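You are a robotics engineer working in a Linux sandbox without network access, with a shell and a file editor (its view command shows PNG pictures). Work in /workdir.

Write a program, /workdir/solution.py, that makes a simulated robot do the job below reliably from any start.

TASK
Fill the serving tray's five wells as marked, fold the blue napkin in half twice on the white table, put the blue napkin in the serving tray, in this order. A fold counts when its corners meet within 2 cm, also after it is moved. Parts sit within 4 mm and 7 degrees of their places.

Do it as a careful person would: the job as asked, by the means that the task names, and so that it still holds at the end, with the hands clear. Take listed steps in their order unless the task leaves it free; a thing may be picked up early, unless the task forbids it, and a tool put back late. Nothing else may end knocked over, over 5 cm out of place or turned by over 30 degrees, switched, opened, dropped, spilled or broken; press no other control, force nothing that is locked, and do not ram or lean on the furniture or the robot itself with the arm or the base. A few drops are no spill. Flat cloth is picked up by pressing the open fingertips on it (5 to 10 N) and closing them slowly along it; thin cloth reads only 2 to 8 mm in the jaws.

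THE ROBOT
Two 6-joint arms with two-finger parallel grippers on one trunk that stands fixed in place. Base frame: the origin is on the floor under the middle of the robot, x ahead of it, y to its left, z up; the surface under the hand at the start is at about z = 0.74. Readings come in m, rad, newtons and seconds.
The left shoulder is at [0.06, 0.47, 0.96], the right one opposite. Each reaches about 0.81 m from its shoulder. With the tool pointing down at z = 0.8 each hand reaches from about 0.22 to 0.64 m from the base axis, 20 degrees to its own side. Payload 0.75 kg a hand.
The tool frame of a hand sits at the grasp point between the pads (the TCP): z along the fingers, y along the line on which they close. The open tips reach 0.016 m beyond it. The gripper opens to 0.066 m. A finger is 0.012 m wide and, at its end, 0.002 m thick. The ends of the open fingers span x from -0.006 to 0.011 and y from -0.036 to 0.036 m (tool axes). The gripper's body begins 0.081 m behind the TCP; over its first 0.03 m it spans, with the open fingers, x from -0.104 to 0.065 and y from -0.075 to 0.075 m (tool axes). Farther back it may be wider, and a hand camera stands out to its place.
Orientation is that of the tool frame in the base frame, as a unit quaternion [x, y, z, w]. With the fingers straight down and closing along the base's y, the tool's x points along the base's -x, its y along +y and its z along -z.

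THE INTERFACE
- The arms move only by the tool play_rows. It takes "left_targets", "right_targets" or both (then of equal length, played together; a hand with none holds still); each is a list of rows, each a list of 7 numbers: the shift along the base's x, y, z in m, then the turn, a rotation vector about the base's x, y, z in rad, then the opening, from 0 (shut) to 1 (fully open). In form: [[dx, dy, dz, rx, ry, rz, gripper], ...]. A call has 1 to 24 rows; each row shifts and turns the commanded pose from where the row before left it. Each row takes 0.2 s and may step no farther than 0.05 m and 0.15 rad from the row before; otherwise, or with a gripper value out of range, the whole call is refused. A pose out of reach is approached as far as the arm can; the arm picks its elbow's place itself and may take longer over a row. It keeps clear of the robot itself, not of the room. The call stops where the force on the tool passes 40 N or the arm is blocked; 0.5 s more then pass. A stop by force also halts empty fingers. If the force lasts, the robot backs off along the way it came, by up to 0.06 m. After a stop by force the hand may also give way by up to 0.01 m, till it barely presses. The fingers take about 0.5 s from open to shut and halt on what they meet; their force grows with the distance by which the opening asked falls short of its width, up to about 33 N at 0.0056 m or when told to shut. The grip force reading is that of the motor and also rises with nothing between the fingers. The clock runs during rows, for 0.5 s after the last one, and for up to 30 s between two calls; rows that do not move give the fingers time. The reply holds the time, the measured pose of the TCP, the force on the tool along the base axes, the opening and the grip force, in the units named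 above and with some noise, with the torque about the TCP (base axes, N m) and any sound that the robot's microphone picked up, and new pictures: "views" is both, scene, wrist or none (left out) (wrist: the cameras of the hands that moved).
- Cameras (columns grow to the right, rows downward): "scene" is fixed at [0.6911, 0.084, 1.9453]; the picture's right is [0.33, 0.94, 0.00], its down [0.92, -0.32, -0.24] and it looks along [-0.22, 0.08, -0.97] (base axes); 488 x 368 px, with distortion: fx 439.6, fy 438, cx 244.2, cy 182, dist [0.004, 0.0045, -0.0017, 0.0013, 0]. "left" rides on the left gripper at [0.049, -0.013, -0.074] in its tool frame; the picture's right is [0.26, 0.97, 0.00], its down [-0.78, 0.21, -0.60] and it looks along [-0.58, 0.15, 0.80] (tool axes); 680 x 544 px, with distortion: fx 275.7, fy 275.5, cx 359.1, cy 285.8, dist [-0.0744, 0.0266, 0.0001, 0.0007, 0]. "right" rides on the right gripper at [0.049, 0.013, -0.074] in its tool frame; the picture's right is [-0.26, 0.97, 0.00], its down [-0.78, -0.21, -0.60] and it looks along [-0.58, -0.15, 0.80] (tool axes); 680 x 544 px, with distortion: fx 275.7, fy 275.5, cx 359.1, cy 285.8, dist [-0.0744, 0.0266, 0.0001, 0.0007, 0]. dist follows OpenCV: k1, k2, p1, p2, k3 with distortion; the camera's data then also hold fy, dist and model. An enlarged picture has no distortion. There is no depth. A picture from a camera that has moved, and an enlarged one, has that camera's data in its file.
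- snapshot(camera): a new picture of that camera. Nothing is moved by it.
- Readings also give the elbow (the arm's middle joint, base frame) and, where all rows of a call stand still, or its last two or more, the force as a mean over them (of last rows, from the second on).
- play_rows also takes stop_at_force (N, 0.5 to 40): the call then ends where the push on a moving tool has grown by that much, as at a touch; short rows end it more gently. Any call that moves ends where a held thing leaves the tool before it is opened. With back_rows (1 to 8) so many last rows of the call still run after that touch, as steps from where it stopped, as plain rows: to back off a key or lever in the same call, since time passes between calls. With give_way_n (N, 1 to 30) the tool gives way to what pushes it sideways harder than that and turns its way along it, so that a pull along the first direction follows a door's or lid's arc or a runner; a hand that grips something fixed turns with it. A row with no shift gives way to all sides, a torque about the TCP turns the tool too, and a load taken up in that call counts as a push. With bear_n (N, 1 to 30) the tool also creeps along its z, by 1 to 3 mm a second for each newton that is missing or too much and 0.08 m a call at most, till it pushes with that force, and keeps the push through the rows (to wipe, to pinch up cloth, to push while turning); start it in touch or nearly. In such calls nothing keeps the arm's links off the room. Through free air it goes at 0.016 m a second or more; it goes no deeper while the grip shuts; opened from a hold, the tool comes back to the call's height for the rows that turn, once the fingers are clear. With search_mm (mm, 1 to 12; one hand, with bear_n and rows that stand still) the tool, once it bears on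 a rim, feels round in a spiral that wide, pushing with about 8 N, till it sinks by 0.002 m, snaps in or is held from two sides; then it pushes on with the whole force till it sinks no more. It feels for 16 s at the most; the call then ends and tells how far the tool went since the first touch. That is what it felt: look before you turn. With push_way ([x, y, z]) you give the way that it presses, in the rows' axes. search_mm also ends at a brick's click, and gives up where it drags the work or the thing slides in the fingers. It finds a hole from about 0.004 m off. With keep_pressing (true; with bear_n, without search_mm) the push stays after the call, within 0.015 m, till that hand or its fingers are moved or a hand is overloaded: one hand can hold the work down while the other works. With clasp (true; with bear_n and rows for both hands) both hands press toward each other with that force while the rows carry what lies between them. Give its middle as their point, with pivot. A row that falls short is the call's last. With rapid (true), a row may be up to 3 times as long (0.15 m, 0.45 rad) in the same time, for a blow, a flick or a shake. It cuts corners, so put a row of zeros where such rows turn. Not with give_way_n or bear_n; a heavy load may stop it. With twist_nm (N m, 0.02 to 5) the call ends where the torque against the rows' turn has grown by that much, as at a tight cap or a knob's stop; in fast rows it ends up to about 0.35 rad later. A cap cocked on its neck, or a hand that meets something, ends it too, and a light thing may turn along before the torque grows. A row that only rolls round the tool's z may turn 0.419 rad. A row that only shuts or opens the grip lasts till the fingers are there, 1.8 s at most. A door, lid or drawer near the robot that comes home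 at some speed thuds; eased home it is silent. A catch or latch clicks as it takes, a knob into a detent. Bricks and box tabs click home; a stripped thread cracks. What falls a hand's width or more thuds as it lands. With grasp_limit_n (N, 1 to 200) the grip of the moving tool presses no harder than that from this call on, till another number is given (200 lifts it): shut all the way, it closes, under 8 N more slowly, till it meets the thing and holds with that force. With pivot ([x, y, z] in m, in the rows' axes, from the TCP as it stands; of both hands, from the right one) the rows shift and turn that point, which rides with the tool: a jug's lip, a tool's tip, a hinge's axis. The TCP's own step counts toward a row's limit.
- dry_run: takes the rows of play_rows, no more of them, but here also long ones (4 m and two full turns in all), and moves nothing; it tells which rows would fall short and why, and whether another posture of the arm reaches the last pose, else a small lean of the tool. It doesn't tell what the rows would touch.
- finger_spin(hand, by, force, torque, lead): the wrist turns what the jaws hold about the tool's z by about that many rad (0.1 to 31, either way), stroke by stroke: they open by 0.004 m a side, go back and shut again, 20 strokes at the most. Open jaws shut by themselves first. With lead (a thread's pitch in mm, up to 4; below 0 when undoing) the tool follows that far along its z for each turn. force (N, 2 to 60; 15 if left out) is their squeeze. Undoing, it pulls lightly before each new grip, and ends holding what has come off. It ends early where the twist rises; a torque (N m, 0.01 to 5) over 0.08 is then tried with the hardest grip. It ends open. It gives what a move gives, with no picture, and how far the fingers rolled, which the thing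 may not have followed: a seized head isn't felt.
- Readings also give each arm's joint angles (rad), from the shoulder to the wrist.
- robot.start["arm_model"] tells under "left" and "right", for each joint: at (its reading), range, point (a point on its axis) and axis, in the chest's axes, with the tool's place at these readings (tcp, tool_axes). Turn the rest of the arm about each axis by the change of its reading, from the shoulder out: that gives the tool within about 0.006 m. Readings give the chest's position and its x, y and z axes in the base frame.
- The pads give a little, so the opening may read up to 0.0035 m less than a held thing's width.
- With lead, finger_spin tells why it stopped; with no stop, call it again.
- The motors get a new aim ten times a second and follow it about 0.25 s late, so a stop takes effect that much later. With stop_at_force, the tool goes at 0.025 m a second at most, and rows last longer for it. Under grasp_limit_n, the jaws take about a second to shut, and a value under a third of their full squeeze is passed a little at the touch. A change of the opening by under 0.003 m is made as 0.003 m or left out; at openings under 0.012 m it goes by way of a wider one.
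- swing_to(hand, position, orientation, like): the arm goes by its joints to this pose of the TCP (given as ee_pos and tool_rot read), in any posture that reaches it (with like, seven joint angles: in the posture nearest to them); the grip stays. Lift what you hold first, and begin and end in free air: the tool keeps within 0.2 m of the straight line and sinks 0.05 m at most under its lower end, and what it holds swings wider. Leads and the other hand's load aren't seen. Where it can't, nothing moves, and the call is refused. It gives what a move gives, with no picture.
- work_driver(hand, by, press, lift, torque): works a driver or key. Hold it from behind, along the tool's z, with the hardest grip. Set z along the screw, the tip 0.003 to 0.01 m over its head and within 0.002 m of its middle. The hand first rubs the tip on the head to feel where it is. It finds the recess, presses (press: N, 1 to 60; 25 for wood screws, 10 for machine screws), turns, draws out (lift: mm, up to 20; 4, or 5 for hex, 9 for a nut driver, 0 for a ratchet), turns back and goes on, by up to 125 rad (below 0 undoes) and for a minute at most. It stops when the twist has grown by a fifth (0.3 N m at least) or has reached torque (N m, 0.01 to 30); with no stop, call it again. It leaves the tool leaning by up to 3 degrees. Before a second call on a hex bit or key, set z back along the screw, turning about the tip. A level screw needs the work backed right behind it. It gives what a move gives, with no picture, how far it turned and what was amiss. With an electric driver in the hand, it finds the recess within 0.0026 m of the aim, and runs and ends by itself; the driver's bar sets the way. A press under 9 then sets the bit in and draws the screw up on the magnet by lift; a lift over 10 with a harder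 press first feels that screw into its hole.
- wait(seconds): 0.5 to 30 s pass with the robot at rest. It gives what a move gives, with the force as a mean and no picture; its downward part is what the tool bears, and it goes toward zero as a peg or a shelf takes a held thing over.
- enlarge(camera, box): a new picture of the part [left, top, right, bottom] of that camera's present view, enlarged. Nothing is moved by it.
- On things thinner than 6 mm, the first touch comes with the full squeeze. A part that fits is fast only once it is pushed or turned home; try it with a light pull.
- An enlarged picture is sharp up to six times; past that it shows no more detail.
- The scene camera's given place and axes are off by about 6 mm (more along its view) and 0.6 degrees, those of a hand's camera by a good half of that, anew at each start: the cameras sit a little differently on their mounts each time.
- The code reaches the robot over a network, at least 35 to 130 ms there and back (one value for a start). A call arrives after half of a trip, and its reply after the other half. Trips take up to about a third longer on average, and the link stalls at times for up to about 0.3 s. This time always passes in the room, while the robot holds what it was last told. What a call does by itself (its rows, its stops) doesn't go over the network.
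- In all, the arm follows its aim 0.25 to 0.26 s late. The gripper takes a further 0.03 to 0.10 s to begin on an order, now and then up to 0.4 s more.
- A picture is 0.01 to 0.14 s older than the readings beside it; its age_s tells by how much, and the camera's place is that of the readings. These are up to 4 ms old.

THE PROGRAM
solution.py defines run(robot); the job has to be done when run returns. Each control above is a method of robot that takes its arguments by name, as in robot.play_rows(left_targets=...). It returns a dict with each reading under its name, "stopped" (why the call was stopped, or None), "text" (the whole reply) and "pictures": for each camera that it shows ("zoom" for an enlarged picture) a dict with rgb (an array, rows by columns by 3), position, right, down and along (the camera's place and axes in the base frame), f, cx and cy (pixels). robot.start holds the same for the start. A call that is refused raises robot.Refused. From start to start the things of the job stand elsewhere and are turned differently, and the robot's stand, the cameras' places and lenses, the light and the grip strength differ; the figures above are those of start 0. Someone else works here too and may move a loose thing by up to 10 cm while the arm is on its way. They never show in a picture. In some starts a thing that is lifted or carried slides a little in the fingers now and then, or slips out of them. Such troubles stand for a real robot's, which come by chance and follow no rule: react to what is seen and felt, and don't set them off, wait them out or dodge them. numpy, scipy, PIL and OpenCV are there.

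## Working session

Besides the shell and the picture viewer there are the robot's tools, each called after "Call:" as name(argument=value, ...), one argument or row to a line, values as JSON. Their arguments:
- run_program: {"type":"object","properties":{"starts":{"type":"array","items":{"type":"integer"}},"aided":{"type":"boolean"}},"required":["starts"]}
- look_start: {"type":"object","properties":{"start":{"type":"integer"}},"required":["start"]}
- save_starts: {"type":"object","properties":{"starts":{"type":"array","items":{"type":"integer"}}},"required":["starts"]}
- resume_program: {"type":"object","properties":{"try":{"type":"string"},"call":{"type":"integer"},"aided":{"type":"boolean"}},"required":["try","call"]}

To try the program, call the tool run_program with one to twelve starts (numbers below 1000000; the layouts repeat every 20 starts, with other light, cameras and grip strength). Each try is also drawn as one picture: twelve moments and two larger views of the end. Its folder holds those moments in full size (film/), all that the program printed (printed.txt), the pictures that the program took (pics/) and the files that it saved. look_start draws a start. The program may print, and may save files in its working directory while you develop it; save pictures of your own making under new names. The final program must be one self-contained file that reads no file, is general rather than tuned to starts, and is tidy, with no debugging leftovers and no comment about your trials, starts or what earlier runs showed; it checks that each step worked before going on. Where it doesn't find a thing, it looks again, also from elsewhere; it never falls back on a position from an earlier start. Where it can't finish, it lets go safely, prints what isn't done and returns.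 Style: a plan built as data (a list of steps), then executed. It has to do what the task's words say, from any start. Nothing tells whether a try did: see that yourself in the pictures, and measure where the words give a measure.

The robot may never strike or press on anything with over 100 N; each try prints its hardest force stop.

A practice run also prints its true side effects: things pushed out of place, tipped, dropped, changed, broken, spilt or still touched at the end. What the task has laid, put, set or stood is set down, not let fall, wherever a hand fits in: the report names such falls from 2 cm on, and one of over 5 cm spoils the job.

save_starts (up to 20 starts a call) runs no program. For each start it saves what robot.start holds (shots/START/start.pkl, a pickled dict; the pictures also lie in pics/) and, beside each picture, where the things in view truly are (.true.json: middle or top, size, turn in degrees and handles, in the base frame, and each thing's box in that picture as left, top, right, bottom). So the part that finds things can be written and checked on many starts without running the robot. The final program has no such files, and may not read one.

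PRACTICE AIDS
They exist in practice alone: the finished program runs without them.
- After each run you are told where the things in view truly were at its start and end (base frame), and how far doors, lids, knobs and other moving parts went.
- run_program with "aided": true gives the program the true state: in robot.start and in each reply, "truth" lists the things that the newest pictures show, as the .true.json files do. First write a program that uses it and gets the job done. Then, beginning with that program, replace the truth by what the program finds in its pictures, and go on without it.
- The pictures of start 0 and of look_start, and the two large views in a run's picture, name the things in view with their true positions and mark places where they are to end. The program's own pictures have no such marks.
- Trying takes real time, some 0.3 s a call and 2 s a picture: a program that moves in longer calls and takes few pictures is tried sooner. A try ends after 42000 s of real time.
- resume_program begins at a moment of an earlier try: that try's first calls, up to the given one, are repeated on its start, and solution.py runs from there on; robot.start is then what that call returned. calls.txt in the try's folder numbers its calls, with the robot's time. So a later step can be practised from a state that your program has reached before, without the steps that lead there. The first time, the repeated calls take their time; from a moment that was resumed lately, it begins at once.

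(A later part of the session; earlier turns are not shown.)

```bash
cd /workdir && ls && ls dev src runs | head -150 && wc -l src/* dev/*.py | tail -80
```

```text
__pycache__
dev
pics
runs
shots
solution.py
src
start0
dev:
base.py
build.sh
calls.py
col.py
e.py
e1.py
e10.py
e11.py
e12.py
e13.py
e14.py
e2.py
e3.py
e3a.py
e3b.py
e4.py
e5.py
e6.py
e7.py
e8.py
e9.py
ear.py
ear2.py
errm.py
fake.py
fing.pkl
fing.py
fing2.py
fric.py
lag.py
lag2.py
layouts.txt
lib0.py
m_left0.png
m_left1.png
m_right0.png
m_right1.png
m_scene0.png
m_scene1.png
mont.py
nip.py
o0.png
o5.png
o9.png
offl.py
old_cloth_see.py
optb.py
pic.py
pic2.py
play.pkl
rec.py
recpic.py
scoop.py
stiff.npy
sum.py
t.png
t1.py
t10.py
t11.py
t12.py
t13.py
t14.py
t15.py
t16.py
t17.py
t18.py
t19.py
t2.py
t20.py
t21.py
t22.py
t23.py
t3.py
t4.py
t5.py
t6.py
t7.py
t8.py
t9.py
t_a.png
t_b.png
tile.py
trayfits.pkl
traym.py
util.py

runs:
002_start9
003_start9
004_start9
005_start0
005_start5
005_start9
006_start0
006_start5
006_start9
007_start0
007_start1
007_start10
007_start11
007_start2
007_start3
007_start4
007_start5
007_start6
007_start7
007_start8
007_start9
008_start0
008_start1
008_start10
008_start11
008_start2
008_start3
008_start4
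008_start5
008_start6
008_start7
008_start8
008_start9
009_start0
010_start19
011_start19
012_start0
012_start1
012_start10
012_start11
012_start2
012_start3
012_start4
012_start5
012_start6
012_start7
012_start8
012_start9
013_start0
013_start1
013_start10
013_start11
013_start13
013_start2
013_start3
013_start4
013_start5
013_start7
013_start8
013_start9
014_start0
014_start1
   248 src/a_geom.py
   368 src/b_arm.py
   139 src/c_cloth_see.py
    37 src/z_dev.py
   112 dev/base.py
    16 dev/calls.py
     9 dev/col.py
    22 dev/e.py
    50 dev/e1.py
    11 dev/e10.py
    15 dev/e11.py
    13 dev/e12.py
    12 dev/e13.py
    20 dev/e14.py
    95 dev/e2.py
   117 dev/e3.py
    19 dev/e3a.py
    20 dev/e3b.py
    35 dev/e4.py
    22 dev/e5.py
   106 dev/e6.py
   117 dev/e7.py
    65 dev/e8.py
    67 dev/e9.py
    51 dev/ear.py
    49 dev/ear2.py
    25 dev/errm.py
    38 dev/fake.py
    28 dev/fing.py
    70 dev/fing2.py
    21 dev/fric.py
    23 dev/lag.py
    22 dev/lag2.py
    76 dev/lib0.py
    12 dev/mont.py
    35 dev/nip.py
     8 dev/offl.py
    90 dev/old_cloth_see.py
    94 dev/optb.py
    16 dev/pic.py
    12 dev/pic2.py
    16 dev/rec.py
    13 dev/recpic.py
   118 dev/scoop.py
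    12 dev/sum.py
    29 dev/t1.py
    12 dev/t10.py
    22 dev/t11.py
    17 dev/t12.py
    17 dev/t13.py
    17 dev/t14.py
    11 dev/t15.py
    13 dev/t16.py
    17 dev/t17.py
    17 dev/t18.py
     4 dev/t19.py
    19 dev/t2.py
    17 dev/t20.py
    27 dev/t21.py
    33 dev/t22.py
    14 dev/t23.py
    10 dev/t3.py
     9 dev/t4.py
    26 dev/t5.py
    14 dev/t6.py
    19 dev/t7.py
    16 dev/t8.py
    16 dev/t9.py
    14 dev/tile.py
    77 dev/traym.py
    35 dev/util.py
  3086 total
```

```bash
cd /workdir && cat src/a_geom.py src/b_arm.py
```

```text
"""Fills the serving tray's wells, folds the napkin twice and lays it in the tray."""
import re

import cv2
import numpy as np
from scipy import ndimage
from scipy.optimize import least_squares
from scipy.spatial.transform import Rotation

HANDS = ("left", "right")
UP = np.array([0.0, 0.0, 1.0])
TABLE_Z = 0.74


# ---------------------------------------------------------------- geometry

def turn(vector):
    return Rotation.from_rotvec(vector).as_matrix()


def turn_vector(matrix):
    return Rotation.from_matrix(matrix[:3, :3]).as_rotvec()


def pose(position=(0, 0, 0), axes=None):
    result = np.eye(4)
    result[:3, 3] = position
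    if axes is not None:
        result[:3, :3] = axes[:3, :3]
    return result


def inverse(frame):
    return pose(-frame[:3, :3].T @ frame[:3, 3], frame[:3, :3].T)


def apply(frame, points):
    return np.asarray(points, float) @ frame[:3, :3].T + frame[:3, 3]


def nudged(frame, step, pivot=None):
    """The frame shifted by step[:3] and turned by step[3:] about the pivot (default: its origin)."""
    pivot = frame[:3, 3] if pivot is None else pivot
    rotation = turn(step[3:6])
    return pose(pivot + step[:3] + rotation @ (frame[:3, 3] - pivot), rotation @ frame[:3, :3])


def gap(frame, other):
    """The step that takes the frame to the other one."""
    return np.r_[other[:3, 3] - frame[:3, 3], turn_vector(other[:3, :3] @ frame[:3, :3].T)]


def unit(vectors):
    return vectors / (np.linalg.norm(vectors, axis=-1, keepdims=True) + 1e-12)


def heading(vector):
    return np.arctan2(vector[1], vector[0])


def level(angle):
    return np.array([np.cos(angle), np.sin(angle), 0.0])


def wrap(angle):
    return (angle + np.pi) % (2 * np.pi) - np.pi


def pointing_down(yaw, lean=0.0):
    """Tool axes with the hand camera facing along yaw and the fingers leaning that way."""
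    return turn(UP * yaw) @ turn([0, -lean, 0]) @ np.diag([-1.0, 1.0, -1.0])


def grid(*axes):
    return np.stack(np.meshgrid(*axes, indexing="ij"), -1).reshape(-1, len(axes))


# ---------------------------------------------------------------- pictures

class View:
    """A picture together with its lens and the place of its camera."""

    def __init__(self, picture):
        self.rgb = np.asarray(picture["rgb"], np.float32)
        self.size = np.array(self.rgb.shape[1::-1])
        axes = np.stack([picture["right"], picture["down"], picture["along"]], 1)
        self.camera = pose(picture["position"], Rotation.from_matrix(axes).as_matrix())
        self.focal = np.array([picture["f"], picture.get("fy", picture["f"])])
        self.middle = np.array([picture["cx"], picture["cy"]])
        self.dist = np.array(picture.get("dist", np.zeros(5)), float)
        self.hidden = np.zeros(self.rgb.shape[:2], np.uint8)
        self.white = np.percentile(self.rgb[::4, ::4, 1], 95)
        self._blurred = {}

    def project(self, points, camera=None):
        local = apply(inverse(self.camera if camera is None else camera), points)
        return self.pixels(local)

    def pixels(self, local):
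        depth = np.maximum(local[..., 2], 0.3 * np.linalg.norm(local, axis=-1))
        x, y = local[..., 0] / depth, local[..., 1] / depth
        k1, k2, p1, p2, k3 = self.dist
        r = x * x + y * y
        gain = 1 + r * (k1 + r * (k2 + r * k3))
        bent = np.stack([x * gain + 2 * p1 * x * y + p2 * (r + 2 * x * x),
                         y * gain + p1 * (r + 2 * y * y) + 2 * p2 * x * y], -1)
        return bent * self.focal + self.middle

    def on_plane(self, pixels, height, camera=None):
        camera = self.camera if camera is None else camera
        flat = (np.asarray(pixels, float).reshape(-1, 1, 2) - self.middle) / self.focal
        flat = cv2.undistortPoints(flat, np.eye(3), self.dist).reshape(-1, 2)
        rays = np.c_[flat, np.ones(len(flat))] @ camera[:3, :3].T
        return camera[:3, 3] + rays * ((height - camera[2, 3]) / rays[:, 2:])

    def sees(self, pixels, margin=3):
        inside = ((pixels > margin) & (pixels < self.size - 1 - margin)).all(-1)
        index = np.clip(pixels, 0, self.size - 1).astype(int)
        return inside & (self.hidden[index[..., 1], index[..., 0]] == 0)

    def colour(self, pixels, blur=0.7):
        if blur not in self._blurred:
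            self._blurred[blur] = cv2.GaussianBlur(self.rgb, (0, 0), blur)
        return sample(self._blurred[blur], pixels)


def sample(image, pixels):
    """The image's values at these pixel positions, interpolated."""
    flat = np.asarray(pixels, np.float32).reshape(-1, 2)
    padded = np.pad(flat, ((0, -len(flat) % 1024 or 1024 * (len(flat) == 0)), (0, 0))).reshape(-1, 1024, 2)
    values = cv2.remap(image, padded, None, cv2.INTER_LINEAR, borderMode=cv2.BORDER_REPLICATE)
    return values.reshape(-1, *image.shape[2:])[:len(flat)].reshape(*np.shape(pixels)[:-1], *image.shape[2:])


class Edges:
    """Points on a thing's edges, each with its direction and its look.

    A look is the change of log colour from the edge's left to its right, then the least brightness of its lighter
    side as a share of the picture's white.
    """

    def __init__(self, points=(), tangents=(), looks=()):
        self.points, self.tangents = np.reshape(points, (-1, 3)), np.reshape(tangents, (-1, 3))
        self.looks = np.reshape(looks, (-1, 4))

    def __len__(self):
        return len(self.points)

    def __add__(self, other):
        return Edges(np.r_[self.points, other.points], np.r_[self.tangents, other.tangents],
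                     np.r_[self.looks, other.looks])

    def __getitem__(self, index):
        return Edges(self.points[index], self.tangents[index], self.looks[index])

    def moved(self, frame):
        return Edges(apply(frame, self.points), self.tangents @ frame[:3, :3].T, self.looks)

    @staticmethod
    def line(start, end, look, count):
        start, end = np.array(start, float), np.array(end, float)
        shares = (np.arange(count)[:, None] + 1) / (count + 1)
        return Edges(start + shares * (end - start), [unit(end - start)] * count, [look] * count)

    @staticmethod
    def circle(middle, radius, look, count):
        angles = np.arange(count) * 2 * np.pi / count
        radial = np.stack([np.cos(angles), np.sin(angles), 0 * angles], 1)
        return Edges(middle + radius * radial, np.cross(UP, radial), [look] * count)

    def in_picture(self, view, camera):
        """Pixel positions, and the unit normals that point to each edge's right."""
        pixels = view.project(self.points, camera)
        along = unit(view.project(self.points + 1e-4 * self.tangents, camera) - pixels)
        return pixels, np.stack([-along[:, 1], along[:, 0]], 1)


def likeness(view, left, right, looks):
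    """Near 1 where the colours left and right of an edge have the expected look, 0 or less where they don't."""
    seen, expected = np.log((right + 8) / (left + 8)), looks[..., :3]
    dot = np.einsum("...i,...i", seen, expected)
    power = (expected ** 2).sum(-1)
    astray = np.maximum(np.einsum("...i,...i", seen, seen) - dot ** 2 / power, 0) / power
    score = np.clip(dot / power, -0.3, 1.0) - 1.5 * np.minimum(np.sqrt(astray), 0.4) * (dot > 0)
    light = np.maximum(left[..., 1], right[..., 1]) >= looks[..., 3] * view.white
    return np.where(light, score, np.minimum(score, 0))


def locate_edges(view, edges, camera, radius):
    """Where each edge lies in the picture, sought along its normal; also which were in view and which were found."""
    pixels, normals = edges.in_picture(view, camera)
    offsets = np.arange(-radius - 2, radius + 2.01, 0.5)
    colours = view.colour(pixels[:, None] + normals[:, None] * offsets[:, None])
    score = likeness(view, colours[:, :-8], colours[:, 8:], edges.looks[:, None])
    slope = np.maximum(((colours[:, 6:-2] - colours[:, 2:-6]) * unit(edges.looks[:, None, :3])).sum(-1), 0)
    offsets = offsets[4:-4]
    merit = np.maximum(score, 0) * np.sqrt(slope) * np.exp(-0.5 * (offsets / (radius + 1)) ** 2)
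    best = merit.argmax(1)
    near = slope * (abs(offsets - offsets[best][:, None]) <= 2)
    weights = np.maximum(near - 0.6 * near.max(1, keepdims=True), 0) + 1e-9 * (offsets == offsets[best][:, None])
    shift = (weights * offsets).sum(1) / weights.sum(1)
    visible = view.sees(pixels + 3 * normals) & view.sees(pixels - 3 * normals)
    found = visible & (score[np.arange(len(best)), best] > 0.25) & (abs(shift) < radius - 0.25)
    return pixels + normals * shift[:, None], normals, visible, found


class Fit:
    """Parameters refined till a model's edges lie on those of a picture.

    edges_at(parameters) gives the edges and camera_at(parameters) the camera's pose among them. The parameters are
    scaled so that each is expected to be about 1 or less, and are held toward zero by that much.
    """

    def __init__(self, view, edges_at, camera_at, guess, radii=(8, 5, 3, 3)):
        x = np.array(guess, float)
        for radius in radii:
            targets, normals, visible, found = locate_edges(view, edges_at(x), camera_at(x), radius)

            def misfit(y):
                return ((view.project(edges_at(y).points, camera_at(y)) - targets) * normals).sum(1)[found]

            errors = misfit(x)
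            slopes = np.stack([(misfit(x + 1e-3 * row) - errors) * 1e3 for row in np.eye(len(x))], 1)
            for _ in range(4):
                weights = 1 / (1 + (errors / (0.25 * radius)) ** 2) / 1.5 ** 2
                normal = slopes.T @ (slopes * weights[:, None]) + np.eye(len(x))
                x -= np.linalg.solve(normal, slopes.T @ (weights * errors) + x)
                errors = misfit(x)
        self.x, self.covariance = x, np.linalg.inv(normal)
        self.count = int((abs(errors) < 1.2).sum())
        self.share = self.count / max(visible.sum(), 1)


def best_camera(view, edges, camera, pivot, steps, width):
    """Of the camera's poses after these steps about the pivot, the one under which the edges match best."""
    edges = edges[view.sees(view.project(edges.points, camera), -20)]
    if len(edges) < 10:
        return camera
    edges = edges[::len(edges) // 200 + 1]
    _, normals = edges.in_picture(view, camera)
    scores = []
    for chunk in np.array_split(steps, len(steps) // 400 + 1):
        turns = Rotation.from_rotvec(chunk[:, 3:]).as_matrix()
        places = pivot + chunk[:, :3] + turns @ (camera[:3, 3] - pivot)
        pixels = view.pixels((edges.points - places[:, None]) @ (turns @ camera[:3, :3]))
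        left, right = (view.colour(pixels + side * width * normals, width / 2) for side in (-1, 1))
        scores.append((likeness(view, left, right, edges.looks) * view.sees(pixels)).sum(1))
    return nudged(camera, steps[np.concatenate(scores).argmax()], pivot)


# ---------------------------------------------------------------- the arms

FULL_OPENING = 0.066
TIP = np.array([0.0035, 0.0, 0.016])
FINGER_OUTLINE = np.array([[0.01593, 0.01748, -0.02], [0.00856, 0.0005, 0.01757],
                           [-0.00134, 0.00007, 0.01647], [-0.02433, 0.00638, -0.048]])
FINGER_LOOK = (1.0, 0.9, 0.9, 0.0)
MOVING_JOINTS = [0, 1, 3, 4, 5, 6]
LONGEST_SPAN = 0.586


class Trouble(Exception):
    """A step did not work out."""


def finger_outlines(width):
    return [(FINGER_OUTLINE + [0, width / 2, 0]) * [1, side, 1] for side in (-1, 1)]


def finger_edges(width):
    edges = Edges()
    for outline in finger_outlines(width):
        for index, count in enumerate((14, 5, 20)):
            ends = outline[index:index + 2]
            edges += Edges.line(*(ends if outline[0, 1] > 0 else ends[::-1]), FINGER_LOOK, count)
    return edges


class Arm:
    """One arm: its kinematics, and what the pictures have shown of how its tool truly lies.

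    The error of the readings is put down to offsets of the six joints, of the tool on the wrist, and of the whole arm
    in the scene camera's frame. Each fitted hand picture refines these offsets.
    """

    SPREAD = np.r_[0.012, 0.012, 0.015, 0.03, 0.025, 0.04, [0.001] * 3, 0.004, 0.004, 0.01, 0.015, 0.015, 0.002, 0.012]
    UNEXPLAINED = np.r_[[0.001] * 3, [0.003] * 3]

    def __init__(self, name, start):
        self.name, self.hand = name, 1 if name == "right" else -1
        model = start["arm_model"][name]
        chest = pose(start["chest position"], np.array(start["chest axes"]).T)
        self.joint_points = apply(chest, np.array(model["point"])[MOVING_JOINTS])
        self.joint_axes = unit(np.array(model["axis"])[MOVING_JOINTS] @ chest[:3, :3].T)
        self.rest_angles = np.array(model["at"])[MOVING_JOINTS]
        self.limits = np.array(model["range"])[MOVING_JOINTS]
        self.rest_tool = chest @ pose(model["tcp"], Rotation.from_matrix(np.array(model["tool_axes"]).T).as_matrix())
        self.shoulder = self.joint_points[1]
        self.wrist = apply(inverse(self.rest_tool), self.joint_points[4])
        self.offsets = np.zeros(len(self.SPREAD))
        self.covariance = np.diag(self.SPREAD ** 2)
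        self.extra = np.zeros(6)
        self.read(start)
        self.aim, self.opening = self.reading, min(self.width, FULL_OPENING)
        self.mount = inverse(self.reading) @ View(start["pictures"][name]).camera
        self.mount_share = 0.5

    def read(self, reply):
        name = self.name
        self.reading = pose(reply[name + "_ee_pos"], Rotation.from_quat(reply[name + "_tool_rot"]).as_matrix())
        self.angles = np.array(reply[name + "_joint angles"])[MOVING_JOINTS]
        self.width = reply[name + "_width"]
        self.force = np.array(reply.get(name + "_mean force", reply[name + "_contact_force"]))
        self.torque = np.array(reply[name + "_wrist_torque"])

    def rows(self, plan):
        """The rows of play_rows for a list of readings with their openings; too long a step is made up later."""
        rows, aim = [], self.aim
        for reading, width in plan:
            step = gap(aim, reading)
            step /= max(1.0, np.linalg.norm(step[:3]) / 0.0495, np.linalg.norm(step[3:]) / 0.148)
            rows.append([*step.tolist(), float(np.clip(width / FULL_OPENING, 0, 1))])
            aim = nudged(aim, step)
        return rows

    def kinematics(self, angles):
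        """The tool's pose at these joint angles, and how it moves with each of them."""
        frame, axes, points = np.eye(4), [], []
        for axis, point, change in zip(self.joint_axes, self.joint_points, angles - self.rest_angles):
            axes.append(frame[:3, :3] @ axis)
            points.append(apply(frame, point))
            rotation = cv2.Rodrigues(axis * change)[0]
            frame = frame @ pose(point - rotation @ point, rotation)
        tool = frame @ self.rest_tool
        return tool, np.r_[np.cross(axes, tool[:3, 3] - points).T, np.transpose(axes)]

    def angles_for(self, tool, wrist=None):
        """The joint angles that give this pose, with the elbow up and the wrist bent down (1), up (-1) or as it is."""
        reach = apply(tool, self.wrist) - self.shoulder
        rest_reach = self.joint_points[4] - self.shoulder
< truncated lines 341-345 >
...lf.kinematics(angles)
            step = np.linalg.solve(slopes.T @ slopes + 1e-5 * np.eye(6), slopes.T @ gap(reached, tool))
            angles = angles + step / max(1.0, 2.5 * abs(step).max())
            if abs(step).max() < 1e-3:
                break
        if angles[4] * (wrist or self.angles[4]) < 0:
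            angles[3:] = angles[3:] * [1, -1, 1] + [np.pi, 0, np.pi]
        return np.r_[angles[:3], wrap(angles[3:])]

    def wrist_way(self, angles, wrist_angles, tips):
        """Readings that take the fingertips through these points while the wrist's joints turn evenly to these angles."""
        angles, way = angles.copy(), []
        for tip, wrist in zip(tips, np.linspace(angles[3:], wrist_angles, len(tips) + 1)[1:]):
            angles[3:] = wrist
            for _ in range(6):
                tool, slopes = self.kinematics(angles)
                moves = slopes[:3, :3] + np.cross(slopes[3:, :3].T, tool[:3, :3] @ TIP).T
                angles[:3] += np.linalg.solve(moves.T @ moves + 1e-5 * np.eye(3), moves.T @ (tip - apply(tool, TIP)))
            way.append(self.kinematics(angles)[0])
        return way

    def span(self, tool):
        """How far the arm is stretched; a wrist below the shoulder counts for more, as the shoulder nears its stop."""
        reach = apply(tool, self.wrist) - self.shoulder - self.shift
        return np.linalg.norm(reach) + 0.28 * max(0.0, -reach[2])

    @property
    def shift(self):
        """Where the base's origin lies by the scene camera's reckoning."""
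        return self.offsets[12:15]

    def bearing(self, point):
        return heading(point - self.shoulder)

    def reaches(self, tool, spare=0.0):
        if self.span(tool) > LONGEST_SPAN - spare:
            return False
        angles = self.angles_for(tool)
        return bool((angles > self.limits[:, 0] + 0.12).all() and (angles < self.limits[:, 1] - 0.12).all())

    def leaning(self, tool, axis=None, spare=0.0):
        """This pose, leant about the fingertips (and about the axis, if given) just enough to be in reach."""
        tip = apply(tool, TIP)
        axis = np.cross(UP, level(self.bearing(tip))) if axis is None else axis
        options = [nudged(tool, np.r_[0, 0, 0, axis * angle * way], tip)
                   for angle in np.arange(0, 1.0, 0.01) for way in (1, -1)]
        fitting = [option for option in options if self.span(option) <= LONGEST_SPAN - spare]
        return fitting[0] if fitting else min(options, key=self.span)

    def effects(self, reading, angles):
        """How each of the offsets shifts and turns the tool."""
        axes = np.kron(np.eye(2), reading[:3, :3])
        about_up = np.r_[np.cross(UP, reading[:3, 3] - [0.5, 0.1, 0]), UP]
        return np.c_[self.kinematics(angles)[1], axes, np.eye(6)[:, :3], about_up]

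    @property
    def tool(self):
        """Where the tool truly is."""
        return nudged(self.reading, self.effects(self.reading, self.angles) @ self.offsets + self.extra)

    def reading_for(self, tool, wrist=None):
        """The reading at which the tool truly has this pose."""
        error = self.effects(tool, self.angles_for(tool, wrist)) @ self.offsets + self.extra
        return nudged(tool, -error)

    def run_up(self, reading):
        """A pose just short of this one for every joint; coming from there, friction holds the arm back alike."""
        slopes = self.kinematics(self.angles_for(reading))[1]
        sideways = -np.sign(slopes[:3, 0] @ slopes[:3, 3])
        return nudged(reading, -slopes @ np.radians([0.9, 2.2, -1.5, 2.0 * sideways, -2.2, 2.0]))

    def find_mount(self, view):
        """Finds where the hand camera sits on the tool from the outline of the fingers."""
        edges = finger_edges(self.width)
        across, along = np.arange(-0.010, 0.0101, 0.0014), np.arange(-0.018, 0.0181, 0.003)
        shifts = grid(across, across, along) @ self.mount[:3, :3].T
        rough = best_camera(view, edges, self.mount, np.zeros(3), np.c_[shifts, 0 * shifts], 4)
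        spread = np.r_[[0.006] * 3, [0.005] * 3]
        fit = Fit(view, lambda x: edges, lambda x: nudged(self.mount, x * spread), gap(self.mount, rough) / spread)
        if fit.share > self.mount_share and fit.count > 40:
            self.mount, self.mount_share = nudged(self.mount, fit.x * spread), fit.share

    def view(self, picture):
        """A hand picture with the camera's true pose as far as known, and the fingers marked as hiding the rest."""
        view = View(picture)
        if self.mount_share < 0.75 and self.width > 0.06:
            self.find_mount(view)
        view.camera = self.tool @ self.mount
        for back, tip, far_tip, root in finger_outlines(self.width):
            outline = np.r_[np.linspace(tip + 1.8 * (back - tip), tip, 8),
                            np.linspace(far_tip, far_tip + 1.3 * (root - far_tip), 8)]
            pixels = view.project(outline, self.mount)
            border = view.size[0] * (tip[1] > 0)
            rest = [[pixels[-1, 0], 2 * view.size[1]], [border, 2 * view.size[1]], [border, pixels[0, 1]]]
            cv2.fillPoly(view.hidden, [np.r_[pixels, rest].astype(np.int32)], 1)
        view.hidden = cv2.dilate(view.hidden, np.ones((5, 5)))
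        return view

    def take_bearings(self, view, edges_from, least=50):
        """Refines the offsets from known edges in a hand picture; edges_from(eye) gives those seen from there."""
        effects = self.effects(self.reading, self.angles)
        root = np.linalg.cholesky(self.covariance)
        steps = np.c_[effects @ root, np.diag(self.UNEXPLAINED)]
        expected = effects @ self.offsets
        tool = nudged(self.reading, expected)
        camera, guess = tool @ self.mount, np.zeros(steps.shape[1])
        edges = edges_from(camera[:3, 3])
        doubt = np.linalg.norm(steps, axis=1)
        if doubt[3:].max() > 0.012 or doubt[:3].max() > 0.004:
            shifts, turns = np.arange(-0.036, 0.0361, 0.006), np.arange(-0.12, 0.121, 0.03)
            rough = best_camera(view, edges, camera, tool[:3, 3], grid(shifts, shifts, [0], [0], [0], turns), 5)
            shifts, turns = np.array([-0.005, 0, 0.005]), np.arange(-0.03, 0.031, 0.015)
            rough = best_camera(view, edges, rough, tool[:3, 3], grid(shifts, shifts, shifts, turns, turns, turns), 3)
            guess = np.linalg.pinv(steps) @ gap(tool, rough @ inverse(self.mount))
        fit = Fit(view, lambda x: edges, lambda x: nudged(self.reading, expected + steps @ x) @ self.mount, guess)
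        note("bearings", self.name, fit.count, round(fit.share, 2), round(np.linalg.norm(fit.x), 1), 1e3 * (steps @ fit.x))
        if fit.count < least or fit.share < 0.6 or np.linalg.norm(fit.x) > 6:
            return False
        size = len(self.offsets)
        self.offsets = self.offsets + root @ fit.x[:size]
        self.covariance = root @ fit.covariance[:size, :size] @ root.T + np.diag((0.01 * self.SPREAD) ** 2)
        self.extra = self.UNEXPLAINED * fit.x[size:]
        view.camera = self.tool @ self.mount
        return True


def between(start, end, share):
    return nudged(start, share * gap(start, end))


def straight(start, end, step):
    """Poses from after start up to end, no farther apart than step."""
    way = gap(start, end)
    count = int(max(1, np.ceil(np.linalg.norm(way[:3]) / step), np.ceil(np.linalg.norm(way[3:]) / 0.14)))
    return [nudged(start, way * (index + 1) / count) for index in range(count)]


def raised(tool, height):
    return pose(tool[:3, 3] + UP * height, tool)


def tip_at(point, axes):
    """The tool pose that puts the middle between the fingertips at this point."""
    return pose(point - axes[:3, :3] @ TIP, axes)


class Body:
    """The robot: moves its arms to true poses and takes its pictures."""

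    def __init__(self, robot):
        self.robot = robot
        self.arms = {name: Arm(name, robot.start) for name in HANDS}
        self.left, self.right = self.arms["left"], self.arms["right"]
        self.overview = View(robot.start["pictures"]["scene"])
        self.pictures = {}
        for arm in self.arms.values():
            arm.view(robot.start["pictures"][arm.name])

    def play(self, ways, openings=None, **options):
        """Plays a list of readings for each arm, a row each; returns why the arms stopped early, if they did.

        An arm's opening is one number, reached gradually, or a list with one for each row. Where an arm falls a
        little short of a row, the remaining rows are played all the same.
        """
        count = max(len(way) for way in ways.values())
        plans = {}
        for arm, way in ways.items():
            opening = (openings or {}).get(arm, arm.opening)
            widths = opening if np.ndim(opening) else np.linspace(arm.opening, opening, count + 1)[1:]
            plans[arm] = list(zip(way + way[-1:] * (count - len(way)), widths))
        done = 0
        while done < count:
            last = min(done + 24, count)
            rows = {arm.name + "_targets": arm.rows(plan[done:last]) for arm, plan in plans.items()}
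            reply = self.robot.play_rows(**rows, **{key: value for key, value in options.items()
                                                    if last == count or key != "views"})
            short = re.search(r"out of reach.*?row (\d+)", reply["text"])
            done = done + int(short.group(1)) if short else last
            self.pictures = reply["pictures"]
            for arm in self.arms.values():
                arm.read(reply)
            trace(self, reply, plans)
            for arm, plan in plans.items():
                arm.aim, arm.opening = plan[done - 1]
                lag = np.linalg.norm(gap(arm.reading, arm.aim)[:3])
                if short and lag > 0.04:
                    arm.aim = arm.reading
                    raise Trouble("a pose is out of the arm's reach")
                if reply["stopped"] or lag > 0.025 or "bear_n" in options or f"{arm.name} hand out of" in reply["text"]:
                    arm.aim = arm.reading
            if reply["stopped"]:
                return reply["stopped"]
        return None

    def route(self, arm, tools, step):
        """Readings that lead through these true poses; a wide turn goes the way round that the wrist allows."""
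        way = [arm.aim]
        for tool in tools:
            ends = way[-1], arm.reading_for(tool)
            if np.linalg.norm(gap(*ends)[3:]) > 0.5:
                halfway = arm.kinematics(np.mean([arm.angles_for(end) for end in ends], 0))[0]
                if np.linalg.norm(gap(halfway, between(*ends, 0.5))[3:]) > 1.2:
                    way += straight(way[-1], pose(between(*ends, 0.5)[:3, 3], halfway), step)
            way += straight(way[-1], ends[1], step)
        return way[1:]

    def move(self, goals, openings=None, step=0.045, rest=0, **options):
        """Moves each arm through its true pose or list of them; the arms start together."""
        ways = {arm: self.route(arm, goal if isinstance(goal, list) else [goal], step) for arm, goal in goals.items()}
        return self.play({arm: way + way[-1:] * rest for arm, way in ways.items()}, openings, **options)

    def swing(self, arm, reading, wrist):
        """Goes by the joints to a reading, with the wrist bent down (1) or up (-1)."""
        reply = self.robot.swing_to(hand=arm.name, position=reading[:3, 3].tolist(),
                                    orientation=Rotation.from_matrix(reading[:3, :3]).as_quat().tolist(),
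                                    like=np.insert(arm.angles_for(reading, wrist), 2, 0.0).tolist())
        self.pictures = {}
        arm.read(reply)
        arm.aim = arm.reading
        trace(self, reply, [arm])
        if reply["stopped"] or arm.angles[4] * wrist < 0:
            raise Trouble("the wrist did not turn over")

    def bend(self, arm, tool, wrist, **options):
        """Goes to a true pose with the wrist bent the other way, by rows that lead through the straight wrist."""
        ends = arm.angles_for(arm.aim), arm.angles_for(arm.reading_for(tool, wrist), wrist)
        poses = [arm.kinematics(ends[0] + share * (ends[1] - ends[0]))[0] for share in np.linspace(0, 1, 41)]
        lengths = np.array([gap(*pair) for pair in zip(poses, poses[1:])]).reshape(-1, 2, 3)
        count = int(np.ceil(40 * (np.linalg.norm(lengths, axis=2) / [0.025, 0.12]).max()))
        way = [arm.kinematics(ends[0] + share * (ends[1] - ends[0]))[0] for share in np.linspace(0, 1, count + 1)[1:]]
        self.play({arm: way + way[-1:]}, **options)
        note("bend", np.degrees(ends[0]), np.degrees(ends[1]), np.degrees(arm.angles), count)
        return arm.angles[4] * wrist > 0

    def grip(self, openings, rows=1, **options):
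        return self.play({arm: [arm.aim] * rows for arm in openings}, openings, **options)

    def settle(self, goals, via=None, openings=None, within=(0.0007, 0.006), tries=3, **options):
        """Brings the arms to their true poses despite the joints' friction, by way of the poses in via."""
        readings = {arm: arm.reading_for(goal) for arm, goal in goals.items()}
        for attempt in range(tries):
            ways = {}
            for arm, reading in readings.items():
                way = [arm.aim] + self.route(arm, (via or {}).get(arm, []) if attempt == 0 else [], 0.045)
                start = arm.run_up(reading)
                ways[arm] = way[1:] + straight(way[-1], start, 0.045) + [start, between(start, reading, 0.6), reading, reading]
            stopped = self.play(ways, openings, **(options if tries == 1 else {}))
            if stopped:
                raise Trouble(f"an arm was stopped on its way ({stopped})")
            errors = {arm: gap(arm.reading, reading) for arm, reading in readings.items()}
            for arm in readings:
                note("settle", arm.name, 1e3 * errors[arm][:3], np.degrees(errors[arm][3:]))
                arm.aim = arm.reading
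            readings = {arm: readings[arm] for arm, error in errors.items()
                        if np.linalg.norm(error[:3]) > within[0] or np.linalg.norm(error[3:]) > within[1]}
            if not readings:
                break

    def hand_view(self, arm):
        """What the hand camera shows now."""
        if arm.name not in self.pictures:
            self.pictures.update(self.robot.snapshot(camera=arm.name)["pictures"])
        return arm.view(self.pictures[arm.name])

    def scene_view(self, points=None):
        """A new picture from the scene camera, enlarged round the points if there are any."""
        if points is None:
            return View(self.robot.snapshot(camera="scene")["pictures"]["scene"])
        pixels = self.overview.project(points)
        low = np.clip(pixels.min(0), 0, self.overview.size - 20)
        high = np.clip(pixels.max(0), low + 20, self.overview.size)
        return View(self.robot.enlarge(camera="scene", box=[int(v) for v in (*low, *high)])["pictures"]["zoom"])
```

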